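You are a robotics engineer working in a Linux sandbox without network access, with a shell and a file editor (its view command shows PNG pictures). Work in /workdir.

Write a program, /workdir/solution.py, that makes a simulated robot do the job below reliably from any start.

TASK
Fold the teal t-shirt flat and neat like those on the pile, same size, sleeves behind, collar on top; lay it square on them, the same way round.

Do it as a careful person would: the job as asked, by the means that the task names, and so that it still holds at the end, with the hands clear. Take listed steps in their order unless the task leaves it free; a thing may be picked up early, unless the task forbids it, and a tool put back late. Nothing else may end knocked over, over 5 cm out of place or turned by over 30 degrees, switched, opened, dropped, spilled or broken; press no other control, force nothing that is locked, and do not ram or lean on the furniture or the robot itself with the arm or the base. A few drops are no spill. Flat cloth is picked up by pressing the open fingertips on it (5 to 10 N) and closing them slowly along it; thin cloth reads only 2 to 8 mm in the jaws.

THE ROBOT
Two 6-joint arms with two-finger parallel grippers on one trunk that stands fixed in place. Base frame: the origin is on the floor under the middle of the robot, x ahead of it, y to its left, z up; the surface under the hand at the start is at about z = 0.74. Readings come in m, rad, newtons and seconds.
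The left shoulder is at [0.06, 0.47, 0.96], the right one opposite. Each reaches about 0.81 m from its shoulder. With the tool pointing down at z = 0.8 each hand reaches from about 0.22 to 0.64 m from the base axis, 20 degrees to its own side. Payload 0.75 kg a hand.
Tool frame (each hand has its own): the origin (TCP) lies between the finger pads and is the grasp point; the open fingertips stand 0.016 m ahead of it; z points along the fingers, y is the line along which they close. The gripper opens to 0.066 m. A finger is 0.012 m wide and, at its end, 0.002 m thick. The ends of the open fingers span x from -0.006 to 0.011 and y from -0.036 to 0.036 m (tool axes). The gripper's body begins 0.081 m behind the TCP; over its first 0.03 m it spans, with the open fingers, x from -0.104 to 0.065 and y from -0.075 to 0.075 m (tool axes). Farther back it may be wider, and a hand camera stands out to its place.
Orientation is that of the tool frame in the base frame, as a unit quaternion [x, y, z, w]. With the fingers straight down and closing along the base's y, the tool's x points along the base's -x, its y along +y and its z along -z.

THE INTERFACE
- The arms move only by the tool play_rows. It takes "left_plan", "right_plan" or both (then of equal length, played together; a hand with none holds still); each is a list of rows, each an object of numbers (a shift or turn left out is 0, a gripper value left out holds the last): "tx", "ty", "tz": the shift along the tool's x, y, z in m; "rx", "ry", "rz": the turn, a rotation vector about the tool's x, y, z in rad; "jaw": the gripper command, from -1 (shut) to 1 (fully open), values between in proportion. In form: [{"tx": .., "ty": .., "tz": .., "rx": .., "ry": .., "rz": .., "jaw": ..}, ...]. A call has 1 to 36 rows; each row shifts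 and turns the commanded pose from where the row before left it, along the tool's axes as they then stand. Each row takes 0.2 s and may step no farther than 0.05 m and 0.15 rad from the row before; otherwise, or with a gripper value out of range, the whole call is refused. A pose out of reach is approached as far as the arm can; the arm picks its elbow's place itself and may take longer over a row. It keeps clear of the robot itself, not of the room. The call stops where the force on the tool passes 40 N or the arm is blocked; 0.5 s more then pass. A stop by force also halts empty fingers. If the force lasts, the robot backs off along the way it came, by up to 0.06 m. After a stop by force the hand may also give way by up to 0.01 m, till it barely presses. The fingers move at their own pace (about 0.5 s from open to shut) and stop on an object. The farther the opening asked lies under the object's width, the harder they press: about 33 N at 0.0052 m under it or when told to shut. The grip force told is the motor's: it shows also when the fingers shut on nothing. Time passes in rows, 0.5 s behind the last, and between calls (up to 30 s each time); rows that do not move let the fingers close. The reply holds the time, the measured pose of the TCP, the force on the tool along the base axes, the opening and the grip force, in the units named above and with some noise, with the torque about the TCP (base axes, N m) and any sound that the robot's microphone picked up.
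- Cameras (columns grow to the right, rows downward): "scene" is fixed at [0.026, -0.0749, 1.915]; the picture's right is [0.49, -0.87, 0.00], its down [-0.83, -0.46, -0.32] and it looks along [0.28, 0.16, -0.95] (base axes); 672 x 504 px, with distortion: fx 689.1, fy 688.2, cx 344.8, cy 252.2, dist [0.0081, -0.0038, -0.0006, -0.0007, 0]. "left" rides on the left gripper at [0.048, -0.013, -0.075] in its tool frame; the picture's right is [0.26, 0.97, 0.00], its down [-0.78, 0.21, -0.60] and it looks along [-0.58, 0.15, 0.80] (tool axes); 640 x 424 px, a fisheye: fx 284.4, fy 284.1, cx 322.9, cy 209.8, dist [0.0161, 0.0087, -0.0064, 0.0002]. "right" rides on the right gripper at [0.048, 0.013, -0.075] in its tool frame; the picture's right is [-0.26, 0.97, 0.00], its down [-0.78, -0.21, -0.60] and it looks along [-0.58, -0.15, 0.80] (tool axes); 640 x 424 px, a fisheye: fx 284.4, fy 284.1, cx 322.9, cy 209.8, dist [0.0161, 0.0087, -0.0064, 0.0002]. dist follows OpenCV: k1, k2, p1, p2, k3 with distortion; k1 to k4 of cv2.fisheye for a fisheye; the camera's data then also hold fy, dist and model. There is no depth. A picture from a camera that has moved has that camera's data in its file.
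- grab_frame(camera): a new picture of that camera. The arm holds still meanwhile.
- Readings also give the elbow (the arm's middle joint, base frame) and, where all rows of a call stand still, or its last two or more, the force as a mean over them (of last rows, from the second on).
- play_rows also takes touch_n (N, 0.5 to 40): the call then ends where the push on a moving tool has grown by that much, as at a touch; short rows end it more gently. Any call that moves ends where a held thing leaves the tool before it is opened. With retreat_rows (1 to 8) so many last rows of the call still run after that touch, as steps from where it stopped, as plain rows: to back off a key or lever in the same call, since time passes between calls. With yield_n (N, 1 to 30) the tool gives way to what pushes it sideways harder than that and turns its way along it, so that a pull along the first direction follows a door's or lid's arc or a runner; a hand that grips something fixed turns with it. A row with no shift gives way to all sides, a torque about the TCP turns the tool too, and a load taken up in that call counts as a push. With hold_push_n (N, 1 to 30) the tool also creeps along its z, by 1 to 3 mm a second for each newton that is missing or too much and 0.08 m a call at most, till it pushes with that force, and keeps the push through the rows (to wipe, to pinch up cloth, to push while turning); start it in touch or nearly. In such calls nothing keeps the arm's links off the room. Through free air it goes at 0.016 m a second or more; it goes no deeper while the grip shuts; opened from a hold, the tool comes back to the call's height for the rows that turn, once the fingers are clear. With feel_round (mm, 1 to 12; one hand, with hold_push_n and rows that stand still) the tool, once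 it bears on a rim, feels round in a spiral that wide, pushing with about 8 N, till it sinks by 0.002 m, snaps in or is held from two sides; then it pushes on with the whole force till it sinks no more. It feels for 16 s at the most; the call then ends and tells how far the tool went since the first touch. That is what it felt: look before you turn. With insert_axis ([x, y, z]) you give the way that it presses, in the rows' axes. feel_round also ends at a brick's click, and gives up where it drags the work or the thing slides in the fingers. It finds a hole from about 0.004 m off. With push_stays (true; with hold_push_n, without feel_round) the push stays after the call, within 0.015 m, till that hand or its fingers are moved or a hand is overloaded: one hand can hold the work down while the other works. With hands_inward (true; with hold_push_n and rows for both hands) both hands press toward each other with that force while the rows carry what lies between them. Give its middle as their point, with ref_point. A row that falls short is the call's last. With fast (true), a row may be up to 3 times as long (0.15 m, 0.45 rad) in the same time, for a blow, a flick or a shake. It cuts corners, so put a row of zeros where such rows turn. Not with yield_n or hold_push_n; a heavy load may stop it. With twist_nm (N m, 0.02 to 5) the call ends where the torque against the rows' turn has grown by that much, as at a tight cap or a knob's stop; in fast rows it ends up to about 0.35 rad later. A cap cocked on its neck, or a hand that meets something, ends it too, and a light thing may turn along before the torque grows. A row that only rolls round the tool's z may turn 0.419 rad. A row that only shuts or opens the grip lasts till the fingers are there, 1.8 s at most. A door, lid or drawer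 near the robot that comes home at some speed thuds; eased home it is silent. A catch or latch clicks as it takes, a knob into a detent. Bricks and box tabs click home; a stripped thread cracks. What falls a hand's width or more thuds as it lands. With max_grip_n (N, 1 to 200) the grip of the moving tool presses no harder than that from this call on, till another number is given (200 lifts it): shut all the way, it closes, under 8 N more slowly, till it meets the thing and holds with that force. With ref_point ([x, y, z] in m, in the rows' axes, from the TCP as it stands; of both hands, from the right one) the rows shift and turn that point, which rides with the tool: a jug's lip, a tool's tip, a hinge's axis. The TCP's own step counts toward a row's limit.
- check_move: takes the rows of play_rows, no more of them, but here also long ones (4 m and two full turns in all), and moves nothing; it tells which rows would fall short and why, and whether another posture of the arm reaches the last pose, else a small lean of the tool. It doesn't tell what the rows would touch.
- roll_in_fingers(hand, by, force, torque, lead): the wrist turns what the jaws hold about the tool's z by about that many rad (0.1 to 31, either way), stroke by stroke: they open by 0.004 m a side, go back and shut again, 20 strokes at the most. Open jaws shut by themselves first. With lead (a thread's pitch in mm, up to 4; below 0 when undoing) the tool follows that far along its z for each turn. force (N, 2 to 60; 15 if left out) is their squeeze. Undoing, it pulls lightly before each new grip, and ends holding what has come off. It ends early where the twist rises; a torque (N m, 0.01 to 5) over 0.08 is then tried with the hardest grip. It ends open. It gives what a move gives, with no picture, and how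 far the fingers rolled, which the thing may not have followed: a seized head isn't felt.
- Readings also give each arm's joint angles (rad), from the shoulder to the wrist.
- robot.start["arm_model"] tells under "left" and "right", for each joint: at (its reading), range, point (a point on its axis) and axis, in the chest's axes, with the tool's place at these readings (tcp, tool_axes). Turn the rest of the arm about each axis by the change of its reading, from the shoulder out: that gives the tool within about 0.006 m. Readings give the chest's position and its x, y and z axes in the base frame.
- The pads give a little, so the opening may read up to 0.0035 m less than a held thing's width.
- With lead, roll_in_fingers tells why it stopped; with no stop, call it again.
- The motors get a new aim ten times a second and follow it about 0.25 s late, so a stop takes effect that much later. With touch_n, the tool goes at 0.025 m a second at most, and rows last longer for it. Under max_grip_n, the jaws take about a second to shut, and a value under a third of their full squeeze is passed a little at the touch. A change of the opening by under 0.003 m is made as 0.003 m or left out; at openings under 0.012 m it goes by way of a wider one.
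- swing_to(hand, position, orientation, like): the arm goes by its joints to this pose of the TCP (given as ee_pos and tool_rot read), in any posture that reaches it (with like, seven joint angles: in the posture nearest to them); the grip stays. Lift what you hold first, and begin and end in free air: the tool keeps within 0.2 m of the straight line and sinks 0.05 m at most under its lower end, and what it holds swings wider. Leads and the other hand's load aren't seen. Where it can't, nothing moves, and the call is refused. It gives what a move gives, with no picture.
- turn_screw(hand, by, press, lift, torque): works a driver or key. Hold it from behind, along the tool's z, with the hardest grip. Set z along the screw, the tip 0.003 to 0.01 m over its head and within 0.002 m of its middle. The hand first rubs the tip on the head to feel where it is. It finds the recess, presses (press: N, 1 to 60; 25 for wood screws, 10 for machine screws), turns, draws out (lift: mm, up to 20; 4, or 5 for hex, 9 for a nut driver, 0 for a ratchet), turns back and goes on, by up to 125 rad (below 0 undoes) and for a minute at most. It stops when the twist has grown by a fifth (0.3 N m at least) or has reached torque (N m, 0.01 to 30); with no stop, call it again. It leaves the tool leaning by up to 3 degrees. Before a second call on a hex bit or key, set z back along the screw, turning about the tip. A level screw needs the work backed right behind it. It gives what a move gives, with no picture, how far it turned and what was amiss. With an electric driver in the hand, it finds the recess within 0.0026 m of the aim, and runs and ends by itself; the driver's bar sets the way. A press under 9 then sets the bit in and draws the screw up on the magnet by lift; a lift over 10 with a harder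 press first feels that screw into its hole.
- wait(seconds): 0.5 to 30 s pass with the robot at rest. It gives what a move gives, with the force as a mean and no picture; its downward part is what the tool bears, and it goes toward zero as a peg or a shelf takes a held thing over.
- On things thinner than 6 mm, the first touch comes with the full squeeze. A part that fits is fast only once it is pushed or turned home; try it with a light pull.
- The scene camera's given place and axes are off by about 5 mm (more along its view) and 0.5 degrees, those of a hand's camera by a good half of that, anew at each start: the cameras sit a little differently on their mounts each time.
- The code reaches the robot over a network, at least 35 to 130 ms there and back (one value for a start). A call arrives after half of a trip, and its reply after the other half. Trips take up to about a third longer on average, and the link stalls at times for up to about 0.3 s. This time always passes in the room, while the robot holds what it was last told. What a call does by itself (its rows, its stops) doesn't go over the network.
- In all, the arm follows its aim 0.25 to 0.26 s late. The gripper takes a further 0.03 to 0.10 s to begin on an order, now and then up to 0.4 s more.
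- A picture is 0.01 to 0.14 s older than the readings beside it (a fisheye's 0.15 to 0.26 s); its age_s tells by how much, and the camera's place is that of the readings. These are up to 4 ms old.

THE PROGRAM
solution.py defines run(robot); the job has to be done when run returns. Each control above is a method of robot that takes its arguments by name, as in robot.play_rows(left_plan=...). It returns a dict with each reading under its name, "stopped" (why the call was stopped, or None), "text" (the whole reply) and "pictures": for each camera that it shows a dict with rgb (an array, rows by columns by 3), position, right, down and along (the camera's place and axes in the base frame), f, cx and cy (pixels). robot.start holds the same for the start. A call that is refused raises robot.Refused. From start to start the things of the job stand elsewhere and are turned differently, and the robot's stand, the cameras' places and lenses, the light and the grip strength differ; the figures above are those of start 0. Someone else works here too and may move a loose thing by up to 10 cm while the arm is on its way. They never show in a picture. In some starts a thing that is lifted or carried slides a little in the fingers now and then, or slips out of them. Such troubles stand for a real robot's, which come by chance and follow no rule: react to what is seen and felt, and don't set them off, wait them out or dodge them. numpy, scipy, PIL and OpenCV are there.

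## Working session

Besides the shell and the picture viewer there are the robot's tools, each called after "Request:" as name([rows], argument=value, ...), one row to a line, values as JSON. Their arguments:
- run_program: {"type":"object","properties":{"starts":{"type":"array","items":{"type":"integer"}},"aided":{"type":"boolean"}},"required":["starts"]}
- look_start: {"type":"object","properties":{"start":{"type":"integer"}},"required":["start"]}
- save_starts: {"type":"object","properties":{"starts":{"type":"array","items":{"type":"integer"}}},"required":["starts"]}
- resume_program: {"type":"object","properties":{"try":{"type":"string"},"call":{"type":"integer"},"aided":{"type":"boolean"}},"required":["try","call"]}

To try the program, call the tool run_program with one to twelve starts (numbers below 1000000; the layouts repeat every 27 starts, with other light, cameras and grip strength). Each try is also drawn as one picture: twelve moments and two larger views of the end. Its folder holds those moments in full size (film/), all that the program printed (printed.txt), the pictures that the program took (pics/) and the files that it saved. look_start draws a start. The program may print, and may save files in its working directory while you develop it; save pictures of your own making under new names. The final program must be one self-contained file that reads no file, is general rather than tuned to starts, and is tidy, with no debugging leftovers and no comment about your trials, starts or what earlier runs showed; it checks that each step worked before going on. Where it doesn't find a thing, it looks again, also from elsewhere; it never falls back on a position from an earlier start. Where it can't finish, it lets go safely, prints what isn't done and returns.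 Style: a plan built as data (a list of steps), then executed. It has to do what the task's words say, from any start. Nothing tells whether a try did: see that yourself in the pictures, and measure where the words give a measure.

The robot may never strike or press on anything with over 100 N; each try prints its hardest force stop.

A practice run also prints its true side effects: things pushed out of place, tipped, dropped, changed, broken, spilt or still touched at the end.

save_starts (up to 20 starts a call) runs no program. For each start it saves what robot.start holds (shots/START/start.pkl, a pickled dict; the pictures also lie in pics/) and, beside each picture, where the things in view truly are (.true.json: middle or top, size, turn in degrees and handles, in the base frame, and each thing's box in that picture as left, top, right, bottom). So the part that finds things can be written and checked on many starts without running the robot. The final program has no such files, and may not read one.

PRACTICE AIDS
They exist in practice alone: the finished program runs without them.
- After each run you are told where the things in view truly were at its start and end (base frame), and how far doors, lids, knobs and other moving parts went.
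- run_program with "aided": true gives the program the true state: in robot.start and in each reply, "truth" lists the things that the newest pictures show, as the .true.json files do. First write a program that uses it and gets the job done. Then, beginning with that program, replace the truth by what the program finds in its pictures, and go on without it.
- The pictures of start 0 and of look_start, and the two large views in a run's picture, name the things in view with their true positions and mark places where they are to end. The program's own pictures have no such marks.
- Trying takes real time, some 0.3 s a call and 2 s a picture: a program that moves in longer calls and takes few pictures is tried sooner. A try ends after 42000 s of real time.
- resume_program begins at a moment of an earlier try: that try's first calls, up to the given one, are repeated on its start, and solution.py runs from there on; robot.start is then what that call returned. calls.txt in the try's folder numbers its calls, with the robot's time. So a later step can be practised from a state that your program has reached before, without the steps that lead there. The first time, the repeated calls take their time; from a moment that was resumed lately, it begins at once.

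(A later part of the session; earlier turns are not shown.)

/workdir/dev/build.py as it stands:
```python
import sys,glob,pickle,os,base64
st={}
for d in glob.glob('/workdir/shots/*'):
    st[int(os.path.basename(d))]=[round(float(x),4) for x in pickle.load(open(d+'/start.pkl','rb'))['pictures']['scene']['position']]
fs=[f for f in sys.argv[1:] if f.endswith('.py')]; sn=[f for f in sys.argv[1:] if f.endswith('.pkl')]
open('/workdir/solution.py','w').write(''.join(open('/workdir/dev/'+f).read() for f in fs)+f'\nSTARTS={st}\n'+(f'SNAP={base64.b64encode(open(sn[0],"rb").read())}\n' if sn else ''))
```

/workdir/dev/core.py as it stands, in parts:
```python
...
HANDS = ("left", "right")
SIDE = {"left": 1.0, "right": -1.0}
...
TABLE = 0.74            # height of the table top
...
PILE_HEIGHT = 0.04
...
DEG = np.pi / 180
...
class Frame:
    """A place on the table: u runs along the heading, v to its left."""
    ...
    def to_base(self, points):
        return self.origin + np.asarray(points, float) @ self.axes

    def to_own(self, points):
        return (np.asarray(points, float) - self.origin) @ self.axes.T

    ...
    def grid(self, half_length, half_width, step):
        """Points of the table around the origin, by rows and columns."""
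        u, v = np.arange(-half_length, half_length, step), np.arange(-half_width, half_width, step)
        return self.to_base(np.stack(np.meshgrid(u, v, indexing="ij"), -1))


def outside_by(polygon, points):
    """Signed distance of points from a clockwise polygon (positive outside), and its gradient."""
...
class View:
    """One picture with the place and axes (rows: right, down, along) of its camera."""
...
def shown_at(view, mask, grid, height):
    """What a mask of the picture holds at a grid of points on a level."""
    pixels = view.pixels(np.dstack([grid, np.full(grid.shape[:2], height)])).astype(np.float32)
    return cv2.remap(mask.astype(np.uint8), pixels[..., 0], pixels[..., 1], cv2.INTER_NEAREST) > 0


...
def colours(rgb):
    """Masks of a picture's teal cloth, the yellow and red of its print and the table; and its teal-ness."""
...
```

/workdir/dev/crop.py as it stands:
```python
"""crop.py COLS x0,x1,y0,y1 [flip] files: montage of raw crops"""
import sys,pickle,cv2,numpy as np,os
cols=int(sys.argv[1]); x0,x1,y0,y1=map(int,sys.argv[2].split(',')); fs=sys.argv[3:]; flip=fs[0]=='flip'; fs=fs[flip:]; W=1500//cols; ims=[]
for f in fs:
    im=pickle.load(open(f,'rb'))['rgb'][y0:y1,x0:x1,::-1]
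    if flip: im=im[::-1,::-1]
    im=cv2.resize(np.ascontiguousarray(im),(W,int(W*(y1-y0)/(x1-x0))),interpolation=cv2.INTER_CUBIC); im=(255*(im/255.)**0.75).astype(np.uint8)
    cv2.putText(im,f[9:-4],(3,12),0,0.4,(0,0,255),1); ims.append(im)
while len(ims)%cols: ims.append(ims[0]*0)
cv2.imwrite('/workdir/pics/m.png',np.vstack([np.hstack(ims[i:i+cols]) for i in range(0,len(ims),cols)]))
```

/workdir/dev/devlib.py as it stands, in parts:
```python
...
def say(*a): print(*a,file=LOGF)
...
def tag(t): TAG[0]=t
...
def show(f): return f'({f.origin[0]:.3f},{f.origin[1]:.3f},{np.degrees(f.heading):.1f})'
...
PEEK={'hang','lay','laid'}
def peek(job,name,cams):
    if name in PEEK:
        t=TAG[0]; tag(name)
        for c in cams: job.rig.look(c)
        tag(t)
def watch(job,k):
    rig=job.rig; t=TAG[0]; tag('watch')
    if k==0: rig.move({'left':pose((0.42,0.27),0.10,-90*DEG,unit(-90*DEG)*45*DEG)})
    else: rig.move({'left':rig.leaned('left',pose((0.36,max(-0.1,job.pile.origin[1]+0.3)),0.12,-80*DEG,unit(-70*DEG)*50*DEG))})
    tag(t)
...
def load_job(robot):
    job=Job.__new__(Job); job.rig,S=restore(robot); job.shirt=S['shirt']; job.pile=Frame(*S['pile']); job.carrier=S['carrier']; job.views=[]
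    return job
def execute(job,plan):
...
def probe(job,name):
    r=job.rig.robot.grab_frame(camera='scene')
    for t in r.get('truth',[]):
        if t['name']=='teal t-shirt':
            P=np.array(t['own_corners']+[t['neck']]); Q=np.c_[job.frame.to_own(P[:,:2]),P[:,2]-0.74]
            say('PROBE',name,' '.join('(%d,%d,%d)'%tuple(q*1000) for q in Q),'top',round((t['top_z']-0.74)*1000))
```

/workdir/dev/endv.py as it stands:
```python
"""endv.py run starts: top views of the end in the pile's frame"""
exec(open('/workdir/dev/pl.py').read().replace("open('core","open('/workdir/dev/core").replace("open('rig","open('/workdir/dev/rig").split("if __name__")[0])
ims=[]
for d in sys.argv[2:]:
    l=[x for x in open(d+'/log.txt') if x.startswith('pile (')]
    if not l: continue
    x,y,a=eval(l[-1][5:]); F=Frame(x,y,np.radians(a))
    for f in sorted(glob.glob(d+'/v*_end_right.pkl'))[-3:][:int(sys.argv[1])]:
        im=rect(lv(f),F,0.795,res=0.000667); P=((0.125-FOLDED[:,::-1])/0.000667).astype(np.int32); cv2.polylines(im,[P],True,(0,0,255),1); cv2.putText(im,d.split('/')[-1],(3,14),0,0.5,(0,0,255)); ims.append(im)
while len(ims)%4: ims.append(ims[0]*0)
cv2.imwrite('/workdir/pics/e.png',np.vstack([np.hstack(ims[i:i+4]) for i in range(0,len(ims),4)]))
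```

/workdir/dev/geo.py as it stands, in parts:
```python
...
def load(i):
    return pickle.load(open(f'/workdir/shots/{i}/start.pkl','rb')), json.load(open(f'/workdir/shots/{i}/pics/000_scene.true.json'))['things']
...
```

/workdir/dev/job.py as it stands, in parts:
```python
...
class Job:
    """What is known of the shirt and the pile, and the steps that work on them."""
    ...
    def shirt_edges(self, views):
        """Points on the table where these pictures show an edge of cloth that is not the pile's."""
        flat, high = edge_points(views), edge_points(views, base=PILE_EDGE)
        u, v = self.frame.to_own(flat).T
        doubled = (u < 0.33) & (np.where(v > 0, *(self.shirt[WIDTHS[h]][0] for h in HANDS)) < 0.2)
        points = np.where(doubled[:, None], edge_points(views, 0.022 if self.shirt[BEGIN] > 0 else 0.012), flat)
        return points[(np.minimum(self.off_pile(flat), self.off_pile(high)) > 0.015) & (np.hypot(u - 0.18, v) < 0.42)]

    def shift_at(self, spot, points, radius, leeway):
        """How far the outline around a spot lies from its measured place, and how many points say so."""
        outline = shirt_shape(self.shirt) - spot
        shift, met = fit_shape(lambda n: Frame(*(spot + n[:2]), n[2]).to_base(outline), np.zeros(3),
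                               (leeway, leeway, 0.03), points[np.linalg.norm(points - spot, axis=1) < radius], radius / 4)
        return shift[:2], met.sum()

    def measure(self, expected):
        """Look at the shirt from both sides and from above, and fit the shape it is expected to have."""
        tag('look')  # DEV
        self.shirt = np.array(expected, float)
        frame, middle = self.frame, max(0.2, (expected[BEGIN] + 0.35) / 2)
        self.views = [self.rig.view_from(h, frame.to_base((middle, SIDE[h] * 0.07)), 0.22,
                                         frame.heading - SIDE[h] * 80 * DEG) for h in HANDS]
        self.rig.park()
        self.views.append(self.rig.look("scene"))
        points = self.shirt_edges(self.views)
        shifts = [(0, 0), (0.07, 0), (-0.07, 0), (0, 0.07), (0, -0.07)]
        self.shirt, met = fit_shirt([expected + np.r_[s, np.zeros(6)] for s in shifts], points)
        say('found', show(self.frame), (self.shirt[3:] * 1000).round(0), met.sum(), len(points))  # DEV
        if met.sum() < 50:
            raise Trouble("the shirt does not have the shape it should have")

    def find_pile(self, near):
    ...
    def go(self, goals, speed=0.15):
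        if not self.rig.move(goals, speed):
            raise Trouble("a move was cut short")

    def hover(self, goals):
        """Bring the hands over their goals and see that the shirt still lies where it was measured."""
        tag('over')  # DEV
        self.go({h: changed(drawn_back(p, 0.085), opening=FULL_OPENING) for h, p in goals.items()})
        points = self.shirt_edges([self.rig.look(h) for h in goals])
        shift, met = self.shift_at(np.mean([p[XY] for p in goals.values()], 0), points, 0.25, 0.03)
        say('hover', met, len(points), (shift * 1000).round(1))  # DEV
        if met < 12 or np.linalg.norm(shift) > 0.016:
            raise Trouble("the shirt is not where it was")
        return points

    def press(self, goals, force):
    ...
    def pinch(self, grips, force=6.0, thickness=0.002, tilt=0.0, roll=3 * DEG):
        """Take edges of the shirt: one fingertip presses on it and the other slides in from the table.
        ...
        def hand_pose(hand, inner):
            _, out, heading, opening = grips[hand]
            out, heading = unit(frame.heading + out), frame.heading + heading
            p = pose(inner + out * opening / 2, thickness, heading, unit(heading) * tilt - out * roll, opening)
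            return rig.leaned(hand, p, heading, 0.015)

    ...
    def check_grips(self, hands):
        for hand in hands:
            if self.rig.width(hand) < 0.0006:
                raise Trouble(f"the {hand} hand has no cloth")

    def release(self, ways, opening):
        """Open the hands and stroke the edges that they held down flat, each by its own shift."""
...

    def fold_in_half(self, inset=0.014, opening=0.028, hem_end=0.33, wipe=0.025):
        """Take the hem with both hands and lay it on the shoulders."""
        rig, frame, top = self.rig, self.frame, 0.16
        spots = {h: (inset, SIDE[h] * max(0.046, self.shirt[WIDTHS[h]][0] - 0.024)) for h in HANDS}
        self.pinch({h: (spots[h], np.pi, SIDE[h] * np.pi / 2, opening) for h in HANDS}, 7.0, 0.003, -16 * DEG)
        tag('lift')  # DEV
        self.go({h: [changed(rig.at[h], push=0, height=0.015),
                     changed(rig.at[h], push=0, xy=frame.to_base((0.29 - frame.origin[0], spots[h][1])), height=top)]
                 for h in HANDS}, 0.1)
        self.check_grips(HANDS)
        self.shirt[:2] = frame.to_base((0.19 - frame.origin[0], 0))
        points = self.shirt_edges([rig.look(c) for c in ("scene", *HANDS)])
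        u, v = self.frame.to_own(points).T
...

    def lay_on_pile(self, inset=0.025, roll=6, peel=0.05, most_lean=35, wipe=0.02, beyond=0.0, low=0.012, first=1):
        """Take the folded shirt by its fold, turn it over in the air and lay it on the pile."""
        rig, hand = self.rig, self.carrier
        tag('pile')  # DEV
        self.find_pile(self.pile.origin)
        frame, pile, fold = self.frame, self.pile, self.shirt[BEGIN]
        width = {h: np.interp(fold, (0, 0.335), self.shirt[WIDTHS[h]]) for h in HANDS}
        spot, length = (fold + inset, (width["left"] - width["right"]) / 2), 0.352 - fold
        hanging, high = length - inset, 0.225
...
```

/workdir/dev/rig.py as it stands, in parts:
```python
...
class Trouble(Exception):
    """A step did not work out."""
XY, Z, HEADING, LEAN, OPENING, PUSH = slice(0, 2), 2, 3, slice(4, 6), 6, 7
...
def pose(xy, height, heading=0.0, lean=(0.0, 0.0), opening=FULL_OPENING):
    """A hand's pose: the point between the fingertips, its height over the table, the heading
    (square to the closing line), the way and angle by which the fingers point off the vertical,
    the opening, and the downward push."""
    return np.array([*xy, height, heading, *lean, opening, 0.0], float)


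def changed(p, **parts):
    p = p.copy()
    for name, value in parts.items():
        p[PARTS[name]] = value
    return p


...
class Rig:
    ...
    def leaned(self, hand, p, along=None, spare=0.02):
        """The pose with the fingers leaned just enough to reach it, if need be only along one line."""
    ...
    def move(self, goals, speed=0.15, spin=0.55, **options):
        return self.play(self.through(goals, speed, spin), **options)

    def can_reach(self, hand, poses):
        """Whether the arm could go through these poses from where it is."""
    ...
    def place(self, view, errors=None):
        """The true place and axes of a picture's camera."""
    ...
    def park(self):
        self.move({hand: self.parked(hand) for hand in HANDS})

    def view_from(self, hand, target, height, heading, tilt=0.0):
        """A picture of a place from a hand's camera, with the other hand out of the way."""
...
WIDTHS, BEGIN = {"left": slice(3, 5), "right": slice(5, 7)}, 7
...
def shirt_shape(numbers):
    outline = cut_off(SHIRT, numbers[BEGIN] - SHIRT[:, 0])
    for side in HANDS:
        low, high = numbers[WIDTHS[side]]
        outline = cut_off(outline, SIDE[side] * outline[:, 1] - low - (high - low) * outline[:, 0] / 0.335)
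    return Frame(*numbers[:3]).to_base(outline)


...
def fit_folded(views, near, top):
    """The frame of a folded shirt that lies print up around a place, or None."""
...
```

```bash
cd /workdir/dev; python3 - <<'EOF'
s=open('job.py').read()
def rep(a,b):
    global s
    assert s.count(a)==1,a
    s=s.replace(a,b)
def between(a,b,new):
    global s
    i=s.index(a); j=s.index(b,i) if b else len(s); s=s[:i]+new+s[j:]
between("        shift, met = self.shift_at(np.mean(","        return points\n",'''        shift, met = self.shift_at(np.mean([p[XY] for p in goals.values()], 0), points, 0.25, 0.03)
        still = np.sum(np.abs(outside_by(shirt_shape(self.shirt), points)[0]) < 0.008)
        say('hover', still, met, len(points), (shift * 1000).round(1))  # DEV
        if still < max(12, 0.7 * met):
            raise Trouble("the shirt is not where it was")
''')
between("    def lay_on_pile(",None,'''    def lay_on_pile(self, inset=0.02, roll=6, peel=((0.02, 0.04, 0), (0.08, 0.06, -15), (0.15, 0.075, -15), (0.2, 0.11, -10), (0.2, 0.17, 0)),
                    most_lean=35, wipe=0.02, beyond=0.0, low=0.012, first=1, pull=(0.315, 0.015), speed=0.1, relook=True):
        """Take the folded shirt by its fold, turn it over in the air and lay it on the pile."""
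        rig, hand = self.rig, self.carrier
        tag('pile')  # DEV
        if relook:
            self.find_pile(self.pile.origin)
        frame, pile, fold = self.frame, self.pile, self.shirt[BEGIN]
        width = {h: np.interp(fold, (0, 0.335), self.shirt[WIDTHS[h]]) for h in HANDS}
        spot, length = (fold + inset, (width["left"] - width["right"]) / 2), 0.352 - fold
        hanging, high = length - inset, 0.225
        turn_at = np.array([0.40, SIDE[hand] * 0.12])
        over = Frame(*(frame.to_base((pull[0] - frame.origin[0], spot[1])) if pull else frame.to_base(spot)), frame.heading)

        def laying(heading, lean):
            def at(u, height, share):
                p = pose(pile.to_base((u, 0)), height, heading, pile.axes[0] * lean * share, 0)
                return rig.leaned(hand, p, pile.heading)
            far, end = length / 2 + beyond - 0.008, inset - length / 2
            return [at(far, high, 0)] + [
                at(far + (end - far) * np.sin(a), PILE_HEIGHT + low + (hanging - 0.005) * np.cos(a) ** 1.2, a / (np.pi / 2))
                for a in np.linspace(0, 89.9, 9) * DEG]

        def peeling(grip):
            return [rig.leaned(hand, pose(over.to_base((u, 0)), height, frame.heading + grip, over.axes[0] * lean * DEG, 0), spare=0.015)
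                    for u, height, lean in ((0, 0.015, 0),) + tuple(peel)]

        def carrying(grip, lean):
            first, last = frame.heading + grip, pile.heading - grip
            return [pose(turn_at, high, first, opening=0), pose(turn_at, high, last, opening=0)] + laying(last, lean)

        def feasible(grip, lean):
            path = carrying(grip, lean)
            after = changed(path[-1], xy=path[-1][XY] - pile.axes[0] * (wipe + 0.015))
            return rig.can_reach(hand, [path[0], (path[0] + path[1]) / 2] + path[1:] + [after])

        rig.move({hand: pose(turn_at, high, 0.0)})
        ways = [(g * np.pi / 2, lean * DEG) for lean in range(most_lean, -1, -7) for g in (first * SIDE[hand], -first * SIDE[hand])]
        grip, lean = next((way for way in ways if feasible(*way)), (None, None))
        say('way', grip, lean)  # DEV
        if grip is None:
            raise Trouble("the pile is out of reach")
        self.pinch({hand: (spot, np.pi, grip, inset + 0.02)}, 8.0, 0.004, roll=roll * DEG)
        path = carrying(grip, lean)
        watch(self, 0)  # DEV
        tag('lift')  # DEV
        self.go({hand: changed(rig.at[hand], push=0, height=0.015)}, 0.1)
        if 'peel' in PEEK:  # DEV
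            for p in peeling(grip):  # DEV
                self.go({hand: p}, speed); peek(self, 'peel', ['left', 'scene'])  # DEV
            self.go({hand: path[0]}, speed)  # DEV
        else:  # DEV
            self.go({hand: peeling(grip) + path[:1]}, speed)
        peek(self, 'hang', HANDS)  # DEV
        self.check_grips([hand])
        tag('turn')  # DEV
        self.go({hand: path[1:3]}, 0.15)
        watch(self, 1)  # DEV
        peek(self, 'hang', HANDS)  # DEV
        self.check_grips([hand])
        tag('lay')  # DEV
        self.go({hand: path[3:7]}, 0.08)
        peek(self, 'lay', HANDS)  # DEV
        self.go({hand: path[7:]}, 0.08)
        peek(self, 'lay', HANDS)  # DEV
        self.release({hand: -pile.axes[0] * wipe}, 0.026)
        peek(self, 'laid', ['left'])  # DEV
        tag('end')  # DEV
        views = [rig.view_from(hand, pile.origin, 0.24, pile.heading + a * DEG) for a in (0, -70, 70)]
        laid = fit_folded(views, pile.origin, TABLE + PILE_HEIGHT + 0.025)
        say('laid', laid and (pile.to_own(laid.origin), np.degrees(laid.heading - pile.heading)))  # DEV
        rig.park()
''')
open('job.py','w').write(s)
EOF
cat > e14.py <<'EOF'

def run(robot):
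    job=load_job(robot); PEEK.add('peel'); say('pile',show(job.pile))
    execute(job,[('onpile',Job.lay_on_pile,dict(relook=False,most_lean=7))])
EOF
python3 build.py core.py rig.py devlib.py job.py e14.py ../runs/018_start18/snap_half.pkl; grep SNAP ../runs/018_start18/log.txt; sed -n '170,176p' ../runs/018_start18/calls.txt
```

```text
SNAP survey 91.0
SNAP slide 117.5
SNAP flap1 157.6
SNAP flap2 197.4
SNAP half 240.1
SNAP onpile 320.7
170 236.9 s wait
171 237.1 s grab_frame
172 240.1 s play_rows
173 240.2 s grab_frame
174 240.6 s grab_frame
175 242.3 s play_rows
176 243.4 s wait
```

Request:
resume_program(try="018_start18", call=174, aided=true)

```text
start 18: the program ran to its end; ended at 328 s after 75 calls; force stops 0; side effects: none; picture: runs/019_start18/film.png
truly, at the start (base frame, m): teal t-shirt middle [0.399, 0.023, 0.742], its own corners (two of the hem, then the upper outer ends) [[0.234, -0.133, 0.742], [0.202, 0.135, 0.745], [0.46, 0.242, 0.743], [0.511, -0.174, 0.743]], the middle of its top edge [0.558, 0.043, 0.742], 100% lying open; folded teal t-shirt middle [0.328, -0.321, 0.77], turned -83.0 degrees; folded teal t-shirt middle [0.328, -0.326, 0.75], turned -86.0 degrees
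truly, at the end (base frame, m): teal t-shirt middle [0.325, -0.325, 0.798], its own corners (two of the hem, then the upper outer ends) [[0.361, -0.268, 0.782], [0.379, -0.384, 0.781], [0.371, -0.291, 0.781], [0.385, -0.355, 0.794]], the middle of its top edge [0.392, -0.31, 0.782], 28% lying open; folded teal t-shirt middle [0.328, -0.321, 0.77], turned -83.0 degrees; folded teal t-shirt middle [0.328, -0.326, 0.75], turned -86.0 degrees
```

```bash
cd /workdir/runs; d=$(ls -d 0* | tail -1); echo $d; grep -vE '^     \|' $d/log.txt | cut -c1-150 | grep -vE '^(watch|end) ' | tail -40; python3 ../dev/crop.py 5 190,470,90,330 flip $(ls $d/v*_{peel,hang,lay,laid}_left.pkl | sort); cp ../pics/m.png ../pics/m1.png;  python3 ../dev/vm.py 5 crop=0.25,0.6,-0.16,0.19 z=0.78 $(ls $d/v*_peel_scene.pkl) $(ls $d/v*_{hang,lay,end}_right.pkl | sort)
```

```text
019_start18
pile (0.330,-0.325,7.9)
===== onpile 0 {'relook': False, 'most_lean': 7}
pile     t=245/549 r xy=[ 0.395 -0.118] h=224.9 a=[ 0. -0.  0.] d=[-4.5  2.4 -0.1] F=[-5.0, -4.5, -0.8] w=64.8 g=0
   check right hand would fall short: row 14 (row 14: the arm would meet the robot's body; short by 0.008 m and 0.0 rad; no clear posture reaches the 
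   check right hand would fall short: row 14 (row 14: the arm would meet the robot's body; short by 0.008 m and 0.0 rad; no clear posture reaches the 
   check every row is in reach
way -1.5707963267948966 0.0
over     t=249/552 r xy=[0.368 0.022] h=90.4 a=[-89.   6.  -0.] d=[-0.2  3.3  1.8] F=[-4.7, -8.2, -0.5] w=64.8 g=0
hover 108 101 124 [ 0.1 -2.7]
aim right [0. 0.]
over     t=251/555 r xy=[0.375 0.021] h=35.1 a=[-90.   6.  -0.] d=[1.8 3.  1.3] F=[-0.4, 0.0, 2.5] w=40.3 g=0
down     t=253/572 r xy=[0.376 0.022] h=4.0 a=[-89.   6.   0.] d=[-0.7  3.7 -0. ] F=[0.0, 0.0, 7.6] w=40.7 g=0
down     t=254/581 r xy=[0.376 0.022] h=4.0 a=[-89.   6.   0.] d=[-0.7  3.7  0. ] F=[-0.7, 0.5, 6.2] w=40.7 g=0
close    t=256/605 r xy=[0.388 0.025] h=3.7 a=[-89.   5.   0.] d=[-7.   6.2  1.8] F=[-6.5, -8.0, 12.6] w=3.3 g=33
lift     t=260/653 r xy=[0.392 0.022] h=12.6 a=[-89.   5.  -0.] d=[-3.2  3.2 -2.4] F=[1.4, 0.8, -4.0] w=3.3 g=34
lift     t=262/666 r xy=[0.315 0.021] h=15.8 a=[-89.   0.  -0.] d=[-0.1  3.1  0.8] F=[6.0, 9.5, -2.9] w=3.3 g=33
lift     t=264/691 r xy=[0.336 0.02 ] h=41.1 a=[-89.   0.  -0.] d=[1.1 1.9 1.1] F=[-0.4, -0.5, -3.3] w=3.3 g=33
lift     t=267/721 r xy=[0.396 0.017] h=63.3 a=[-90.  -9.   8.] d=[ 0.9 -1.2  3.3] F=[-6.7, -8.2, 0.6] w=3.3 g=34
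lift     t=270/750 r xy=[0.463 0.02 ] h=72.3 a=[-90.  -0.  18.] d=[-2.1  1.  -2.7] F=[10.2, 10.8, -2.0] w=3.3 g=33
lift     t=273/775 r xy=[0.511 0.021] h=106.2 a=[-89.  11.  23.] d=[-3.9  1.4 -3.8] F=[11.1, 10.6, -1.4] w=3.3 g=33
lift     t=275/799 r xy=[0.513 0.022] h=164.5 a=[-90.  17.  20.] d=[-1.5  2.2 -5.5] F=[1.8, 0.9, -3.0] w=3.3 g=33
lift     t=279/825 r xy=[ 0.401 -0.118] h=224.1 a=[-89.  -1.   0.] d=[ 0.8  2.2 -0.9] F=[7.3, 6.6, 0.2] w=3.3 g=33
turn     t=290/896 r xy=[ 0.404 -0.287] h=225.4 a=[98. -1.  0.] d=[-1.9 -1.1  0.4] F=[5.5, 3.5, 0.1] w=3.0 g=33
turn     t=290/902 r xy=[ 0.406 -0.315] h=224.6 a=[98. -1.  0.] d=[-1.4 -1.2 -0.4] F=[5.2, 3.4, 0.9] w=3.0 g=33
lay      t=298/954 r xy=[ 0.328 -0.325] h=171.7 a=[98. -0.  0.] d=[0.6 0.1 1.4] F=[4.6, 2.0, -0.5] w=3.0 g=33
lay      t=303/1008 r xy=[ 0.263 -0.331] h=53.7 a=[98. -0.  1.] d=[-1.4  2.9  1.6] F=[0.6, -0.4, 3.3] w=3.0 g=33
open     t=307/1053 r xy=[ 0.234 -0.334] h=56.9 a=[98. -0.  1.] d=[-0.6  4.1  0.9] F=[3.8, 2.2, -2.9] w=25.5 g=0
up       t=308/1063 r xy=[ 0.233 -0.336] h=178.2 a=[98. -0.  0.] d=[-1.3  2.1  2.1] F=[0.3, 0.3, -3.8] w=25.5 g=0
laid (array([ 0.   , -0.005]), np.float64(-6.485309054978875))
   TRUTH onpile {'centre': [0.325, -0.325, 0.798], 'top_z': 0.826, 'own_corners': [[0.361, -0.268, 0.782], [0.379, -0.384, 0.781], [0.371, -0.291, 0.7
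   TRUE FRAME [ 0.37  -0.326] 36.0
SNAP onpile 327.9
```

View /workdir/pics/m1.png

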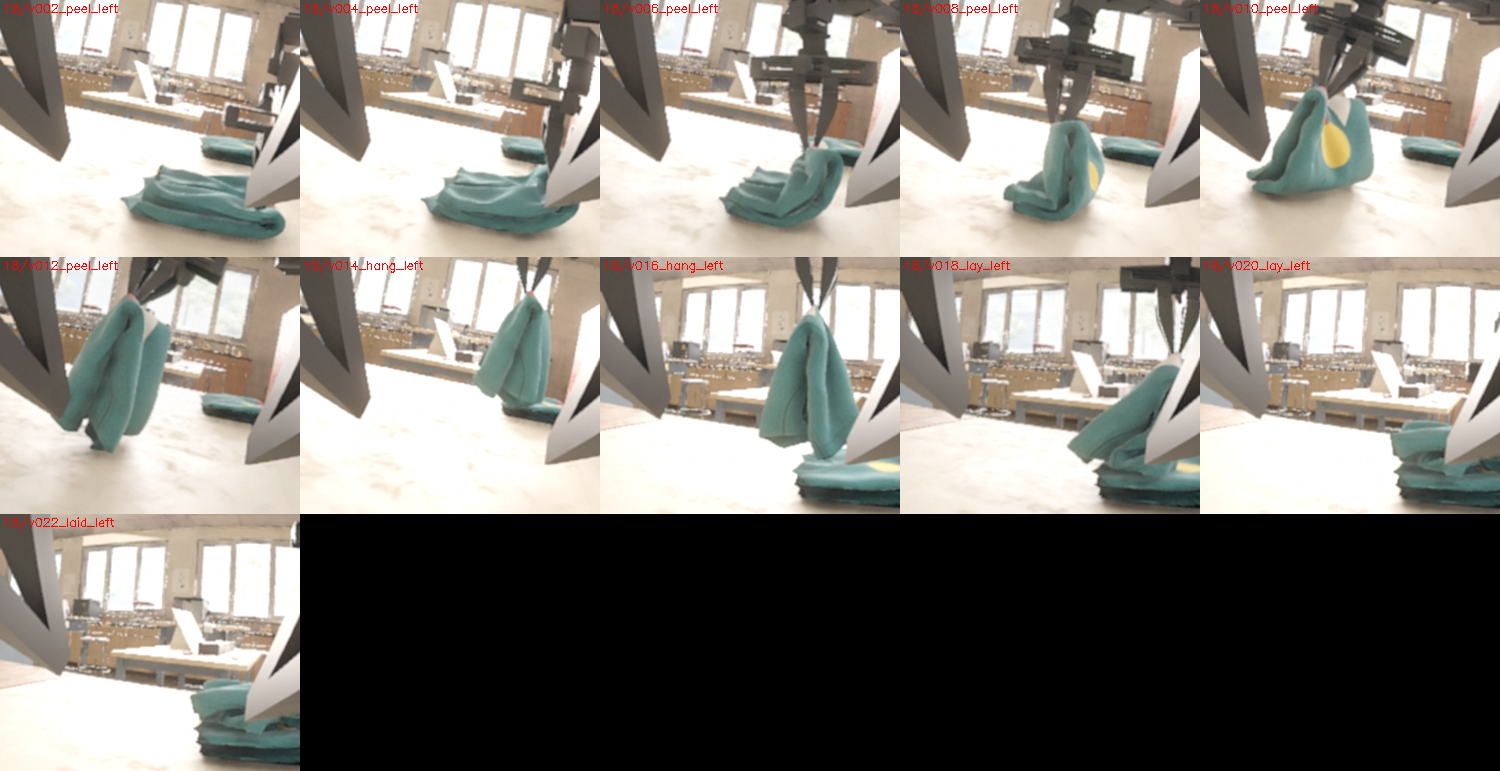

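View /workdir/pics/m.png

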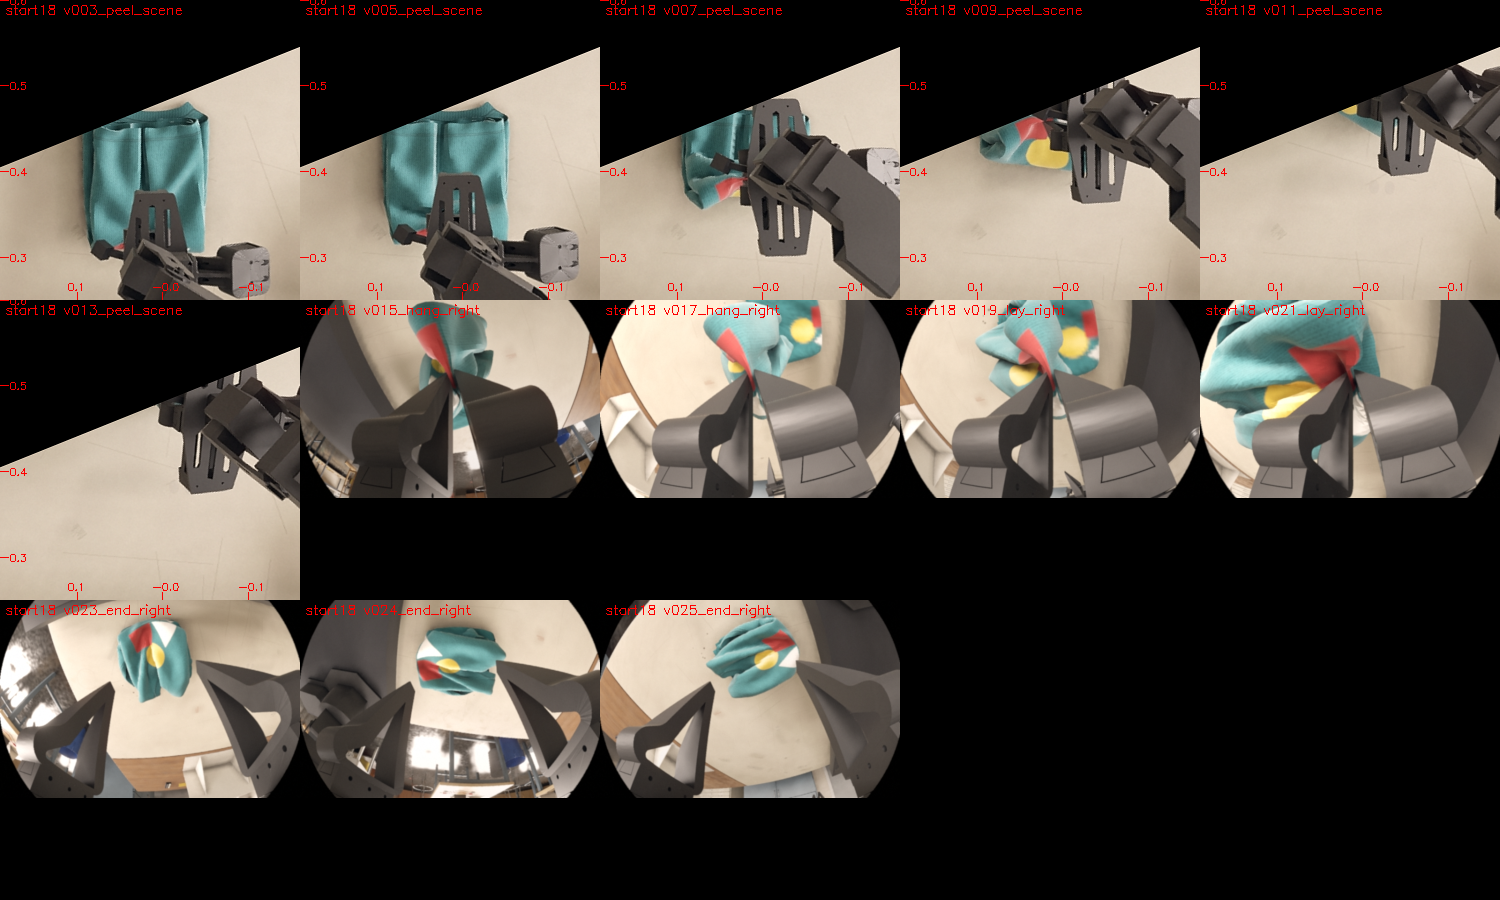

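```bash
cd /workdir/dev; cp job.py job_v3.py; grep -h "TRUTH onpile" ../runs/018*/log.txt ../runs/019*/log.txt | sed "s/.*top_z': \([0-9.]*\).*/\1/" | tr '\n' ' '; python3 - <<'EOF'
s=open('job.py').read()
def rep(a,b):
    global s
    assert s.count(a)==1,a
    s=s.replace(a,b)
def between(a,b,new):
    global s
    i=s.index(a); j=s.index(b,i) if b else len(s); s=s[:i]+new+s[j:]
between("        frame, middle = self.frame, max(0.2,","        self.rig.park()",'''        middle = self.frame.to_base((max(0.2, (expected[BEGIN] + 0.35) / 2), 0))
        self.views = [self.rig.view_from(h, middle + (0, SIDE[h] * 0.07), 0.22, -SIDE[h] * 80 * DEG) for h in HANDS]
''')
rep("def fold_in_half(self, inset=0.014, opening=0.028, hem_end=0.33, wipe=0.025):","def fold_in_half(self, inset=0.014, opening=0.028, hem_end=0.33, wipe=0.025, roll=3):")
rep("7.0, 0.003, -16 * DEG)","7.0, 0.003, -16 * DEG, roll * DEG)")
between("    def lay_on_pile(",None,'''    def width_at(self, u):
        return {h: np.interp(u, (0, 0.335), self.shirt[WIDTHS[h]]) for h in HANDS}

    def turn_over(self, inset=0.018, drag=0.04, wipe=0.015):
        """Take the fold with both hands and turn the shirt over, so that its front lies up."""
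        rig, frame, fold = self.rig, self.frame, self.shirt[BEGIN]
        width, hanging = self.width_at(fold), 0.352 - fold - inset
        middle, apart = (width["left"] - width["right"]) / 2, max(0.046, (width["left"] + width["right"]) / 2 - 0.026)
        self.pinch({h: ((fold + inset, middle + SIDE[h] * apart), np.pi, SIDE[h] * np.pi / 2, inset + 0.018)
                    for h in HANDS}, 8.0, 0.004, -16 * DEG, 6 * DEG)
        taken = Frame(*frame.to_base((fold + inset, middle)), frame.heading)
        laid = Frame(0.485, SIDE[self.carrier] * 0.015, 0)

        def held(place, u, height):
            return {h: rig.leaned(h, pose(place.to_base((u, SIDE[h] * apart)), height, place.heading + SIDE[h] * np.pi / 2,
                                          -SIDE[h] * place.axes[1] * 16 * DEG, 0), spare=0.015) for h in HANDS}

        way = [held(taken, 0, 0.02), held(taken, 0.02, 0.1), held(taken, 0, hanging + 0.03)]
        tag('lift')  # DEV
        self.go({h: [p[h] for p in way] for h in HANDS}, 0.1)
        self.check_grips(HANDS)
        peek(self, 'hang', HANDS)  # DEV
        way = [held(laid, -hanging - drag, hanging + 0.02)] + [
            held(laid, (hanging + drag) * (np.sin(a) - 1), 0.018 + (hanging - 0.015) * np.cos(a) ** 1.2)
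            for a in np.linspace(0, 89.9, 9) * DEG]
        tag('lay')  # DEV
        self.go({h: [p[h] for p in way] for h in HANDS}, 0.1)
        self.check_grips(HANDS)
        self.release({h: laid.axes[0] * wipe for h in HANDS}, 0.026)
        self.measure(np.r_[laid.to_base((fold + inset, -middle)), np.pi, self.shirt[WIDTHS["right"]],
                           self.shirt[WIDTHS["left"]], fold])
        probe(self, 'over')  # DEV

    def lay_on_pile(self, inset=0.02, roll=6, most_lean=35, wipe=0.02, beyond=0.03, low=0.012, first=1, relook=True):
        """Take the folded shirt by its fold, turn it round in the air and lay it on the pile."""
        rig, hand = self.rig, self.carrier
        tag('pile')  # DEV
        if relook:
            self.find_pile(self.pile.origin)
        frame, pile, fold = self.frame, self.pile, self.shirt[BEGIN]
        width = self.width_at(fold)
        spot, length = (fold + inset, (width["left"] - width["right"]) / 2), 0.352 - fold
        hanging, high = length - inset, 0.225
        turn_at = np.array([0.40, SIDE[hand] * 0.12])

        def laying(heading, lean):
            def at(u, height, share):
                p = pose(pile.to_base((u, 0)), height, heading, pile.axes[0] * lean * share, 0)
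                return rig.leaned(hand, p, pile.heading)
            far, end = length / 2 + beyond - 0.008, inset - length / 2 + 0.005
            return [at(far, high, 0)] + [
                at(far + (end - far) * np.sin(a), PILE_HEIGHT + low + (hanging - 0.005) * np.cos(a) ** 1.2, a / (np.pi / 2))
                for a in np.linspace(0, 89.9, 9) * DEG]

        def carrying(grip, lean):
            first, last = frame.heading - np.pi - grip, pile.heading + grip
            return [pose(turn_at, high, first, opening=0), pose(turn_at, high, last, opening=0)] + laying(last, lean)

        def feasible(grip, lean):
            path = carrying(grip, lean)
            after = changed(path[-1], xy=path[-1][XY] - pile.axes[0] * (wipe + 0.015))
            return rig.can_reach(hand, [path[0], (path[0] + path[1]) / 2] + path[1:] + [after])

        rig.move({hand: pose(turn_at, high, 0.0)})
        ways = [(g * np.pi / 2, lean * DEG) for lean in range(most_lean, -1, -7) for g in (-first * SIDE[hand], first * SIDE[hand])]
        grip, lean = next((way for way in ways if feasible(*way)), (None, None))
        say('way', grip, lean)  # DEV
        if grip is None:
            raise Trouble("the pile is out of reach")
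        self.pinch({hand: (spot, np.pi, -np.pi - grip, inset + 0.02)}, 8.0, 0.004, roll=roll * DEG)
        path = carrying(grip, lean)
        watch(self, 0)  # DEV
        tag('lift')  # DEV
        held = changed(rig.at[hand], push=0)
        self.go({hand: [changed(held, height=0.02)] + [
            rig.leaned(hand, changed(held, xy=held[XY] + frame.axes[0] * u, height=height, lean=(0, 0)), spare=0.015)
            for u, height in ((0.02, 0.08), (0.07, 0.16))] + path[:1]}, 0.1)
        peek(self, 'hang', HANDS)  # DEV
        self.check_grips([hand])
        tag('turn')  # DEV
        self.go({hand: path[1:3]}, 0.15)
        watch(self, 1)  # DEV
        peek(self, 'hang', HANDS)  # DEV
        self.check_grips([hand])
        tag('lay')  # DEV
        self.go({hand: path[3:7]}, 0.08)
        peek(self, 'lay', HANDS)  # DEV
        self.go({hand: path[7:]}, 0.08)
        peek(self, 'lay', HANDS)  # DEV
        self.release({hand: -pile.axes[0] * wipe}, 0.026)
        peek(self, 'laid', ['left'])  # DEV
        tag('end')  # DEV
        views = [rig.view_from(hand, pile.origin, 0.24, pile.heading + a * DEG) for a in (0, -70, 70)]
        laid = fit_folded(views, pile.origin, TABLE + PILE_HEIGHT + 0.025)
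        say('laid', laid and (pile.to_own(laid.origin), np.degrees(laid.heading - pile.heading)))  # DEV
        rig.park()
''')
open('job.py','w').write(s)
EOF
cat > e14.py <<'EOF'

def run(robot):
    job=load_job(robot); say('pile',show(job.pile))
    execute(job,[('over',Job.turn_over,{}),('onpile',Job.lay_on_pile,dict(relook=False,most_lean=7))])
EOF
python3 build.py core.py rig.py devlib.py job.py e14.py ../runs/018_start18/snap_half.pkl; python3 -c "import ast;ast.parse(open('../solution.py').read())"
```

```text
0.822 0.821 0.823 0.826 0.836 0.841 0.835 0.829 0.824 0.826 0.823 0.826 
```

Request:
resume_program(try="018_start18", call=174, aided=true)

```text
start 18: the program ran to its end; ended at 357 s after 77 calls; force stops 0; side effects: none; picture: runs/020_start18/film.png
truly, at the start (base frame, m): teal t-shirt middle [0.399, 0.023, 0.742], its own corners (two of the hem, then the upper outer ends) [[0.234, -0.133, 0.742], [0.202, 0.135, 0.745], [0.46, 0.242, 0.743], [0.511, -0.174, 0.743]], the middle of its top edge [0.558, 0.043, 0.742], 100% lying open; folded teal t-shirt middle [0.328, -0.321, 0.77], turned -83.0 degrees; folded teal t-shirt middle [0.328, -0.326, 0.75], turned -86.0 degrees
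truly, at the end (base frame, m): teal t-shirt middle [0.302, -0.309, 0.797], its own corners (two of the hem, then the upper outer ends) [[0.3, -0.275, 0.781], [0.349, -0.336, 0.781], [0.372, -0.272, 0.781], [0.366, -0.328, 0.788]], the middle of its top edge [0.395, -0.295, 0.782], 28% lying open; folded teal t-shirt middle [0.328, -0.321, 0.77], turned -83.0 degrees; folded teal t-shirt middle [0.328, -0.326, 0.75], turned -86.0 degrees
```

```bash
cd /workdir/runs; d=$(ls -d 0* | tail -1); echo $d; grep -E '^(close|found|hover|aim|PROBE|laid|TROUB|   TRUTH|Trace)' $d/log.txt | cut -c1-200; python3 ../dev/crop.py 5 190,470,90,330 flip $(ls $d/v*_{hang,lay,laid}_left.pkl | sort | tail -5); cp ../pics/m.png ../pics/m1.png;  python3 ../dev/vm.py 5 crop=0.28,0.54,-0.14,0.12 z=0.76 $(ls $d/v*_look_{left,right}.pkl | sed 's/$/:o/') $(ls $d/v*_{hang,lay}_right.pkl | sort | tail -4 | head -3); python3 ../dev/endv.py 3 $d; python3 -c "
import cv2,numpy as np
cv2.imwrite('../pics/m.png',np.vstack([cv2.imread('../pics/'+f) for f in ('m.png','m1.png','e.png')]))"
```

```text
020_start18
hover 203 183 209 [ 0.5 -1.3]
aim left [-2.2 -1.2]
aim right [ 3.1 -0. ]
close    t=255/57 l xy=[0.388 0.06 ] h=4.4 a=[ 90.   6. -16.] d=[-2.  -4.1  2.9] F=[-6.3, 4.2, 15.2] w=5.9 g=14
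close    t=255/57 r xy=[ 0.39  -0.021] h=5.9 a=[-89.   5.  16.] d=[-6.6  7.1  3.7] F=[-5.4, -4.4, 14.6] w=6.3 g=12
found (0.687,-0.012,181.0) [ 61.  80.  69.  90. 171.] 218 276
PROBE over (302,48,5) (299,-80,8) (287,21,4) (293,-38,15) (347,-1,2) top 37
   TRUTH over {'centre': [0.439, -0.011, 0.754], 'top_z': 0.777, 'own_corners': [[0.385, -0.065, 0.745], [0.386, 0.064, 0.748], [0.4, -0.038, 0.744], [0.393, 0.022, 0.755]], 'lies_open': 0.31, 'neck':
hover 158 125 271 [0.6 2.1]
aim right [-1.2 -0. ]
close    t=299/254 r xy=[ 0.503 -0.01 ] h=0.6 a=[-89.  -6.  48.] d=[3.8 0.1 2.4] F=[4.9, 2.8, 4.7] w=5.2 g=33
laid (array([-0.007,  0.012]), np.float64(4.494491041356343))
   TRUTH onpile {'centre': [0.302, -0.309, 0.797], 'top_z': 0.832, 'own_corners': [[0.3, -0.275, 0.781], [0.349, -0.336, 0.781], [0.372, -0.272, 0.781], [0.366, -0.328, 0.788]], 'lies_open': 0.28, 'ne
```

View /workdir/pics/m.png

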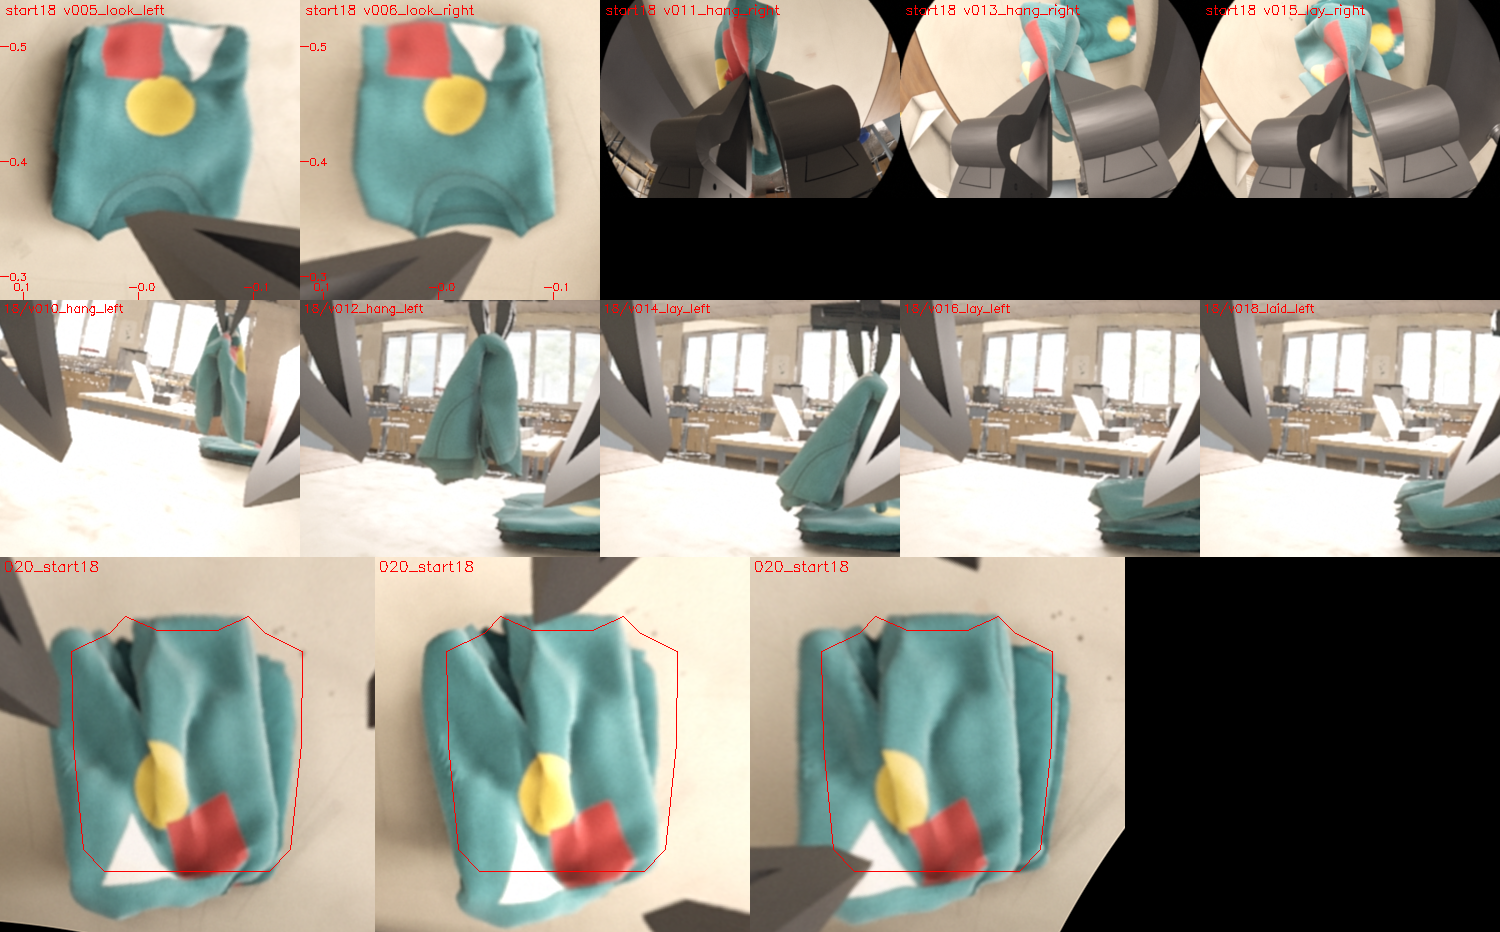

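```bash
cd /workdir/dev; python3 - <<'EOF'
s=open('job.py').read()
def rep(a,b):
    global s
    assert s.count(a)==1,a
    s=s.replace(a,b)
rep("return rig.leaned(hand, p, heading, 0.015)","return rig.leaned(hand, p, heading if len(grips) > 1 else None, 0.015)")
rep("laid = Frame(0.485, SIDE[self.carrier] * 0.015, 0)","laid = Frame(0.455, SIDE[self.carrier] * 0.04, 0)")
rep("def turn_over(self, inset=0.018, drag=0.04, wipe=0.015):","def turn_over(self, inset=0.018, drag=0.03, wipe=0.015):")
rep("def lay_on_pile(self, inset=0.02, roll=6,","def lay_on_pile(self, inset=0.02, roll=0,")
open('job.py','w').write(s)
EOF
python3 build.py core.py rig.py devlib.py job.py e14.py ../runs/018_start18/snap_half.pkl; cat > edge.py <<'EOF'
exec(open('pl.py').read().split("if __name__")[0])
for s in range(27):
    S=pickle.load(open(f'../shots/{s}/start.pkl','rb')); v=View('scene',S['pictures']['scene'])
    g=Frame(0.5,0,0).grid(0.45,0.7,0.005); c=colours(v.rgb); T=shown_at(v,c['table']|c['teal'],g,0.74); I=shown_at(v,np.ones(v.rgb.shape[:2]),g,0.74)
    out=[]
    for y in (0.1,0.0,-0.1,-0.2,-0.3,-0.4,-0.5):
        j=int((y+0.7)/0.005); col=T[:,j]; k=np.flatnonzero(np.convolve(col,np.ones(6),'valid')==6)
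        out.append('%.2f%s'%(g[k[0],j,0],'' if I[max(k[0]-2,0),j] else '*') if len(k) else ' -- ')
    print(s,' '.join(out))
EOF
python3 edge.py
```

```text
0 0.20 0.20 0.20 0.20 0.20 0.38 0.26
1 0.19 0.20 0.19 0.19 0.13 0.22*  -- 
2 0.24 0.24 0.24 0.24 0.24  --   -- 
3 0.19 0.20 0.20 0.20 0.42  --   -- 
4 0.18 0.17 0.23* 0.37*  --   --   -- 
5 0.20 0.20 0.56 0.40 0.32  --   -- 
6 0.19 0.19 0.19 0.23*  --   --   -- 
7 0.20 0.20 0.20 0.20 0.20 0.20 0.20
8 0.20 0.20 0.18 0.18 0.18  --   -- 
9 0.29 0.17 0.29 0.29 0.29 0.29 0.30
10 0.18 0.18 0.18 0.18 0.18 0.18 0.18
11 0.24 0.24 0.24 0.27 0.40 0.28  -- 
12 0.21 0.21 0.21 0.22 0.91  --   -- 
13 0.24 0.18 0.18 0.24 0.24 0.24 0.24
14 0.24 0.24 0.24 0.24 0.24 0.35*  -- 
15 0.24 0.24 0.24 0.24 0.28* 0.44*  -- 
16 0.18 0.19 0.19 0.19 0.19 0.20* 0.28*
17 0.21 0.19 0.19 0.19 0.19 0.24*  -- 
18 0.18 0.18 0.21 0.23 0.18 0.18 0.17
19 0.19 0.19 0.19 0.19 0.31 0.22  -- 
20 0.19 0.19 0.20 0.20 0.25*  --   -- 
21 0.19 0.19 0.19 0.19 0.19 0.19 0.52*
22 0.18 0.18 0.18 0.18 0.21* 0.28*  -- 
23 0.19 0.19 0.19 0.19 0.19 0.19  -- 
24 0.24 0.21 0.24 0.27* 0.39*  --   -- 
25 0.22 0.22 0.20 0.20 0.20  --   -- 
26 0.18* 0.23 0.19 0.19 0.19 0.19 0.19
```

Request:
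resume_program(try="018_start18", call=174, aided=true)

```text
start 18: the program ran to its end; ended at 357 s after 77 calls; force stops 0; side effects: none; picture: runs/021_start18/film.png
truly, at the start (base frame, m): teal t-shirt middle [0.399, 0.023, 0.742], its own corners (two of the hem, then the upper outer ends) [[0.234, -0.133, 0.742], [0.202, 0.135, 0.745], [0.46, 0.242, 0.743], [0.511, -0.174, 0.743]], the middle of its top edge [0.558, 0.043, 0.742], 100% lying open; folded teal t-shirt middle [0.328, -0.321, 0.77], turned -83.0 degrees; folded teal t-shirt middle [0.328, -0.326, 0.75], turned -86.0 degrees
truly, at the end (base frame, m): teal t-shirt middle [0.317, -0.332, 0.796], its own corners (two of the hem, then the upper outer ends) [[0.394, -0.28, 0.782], [0.334, -0.388, 0.782], [0.366, -0.315, 0.782], [0.373, -0.364, 0.785]], the middle of its top edge [0.42, -0.349, 0.804], 29% lying open; folded teal t-shirt middle [0.328, -0.321, 0.77], turned -83.0 degrees; folded teal t-shirt middle [0.328, -0.326, 0.75], turned -86.0 degrees
```

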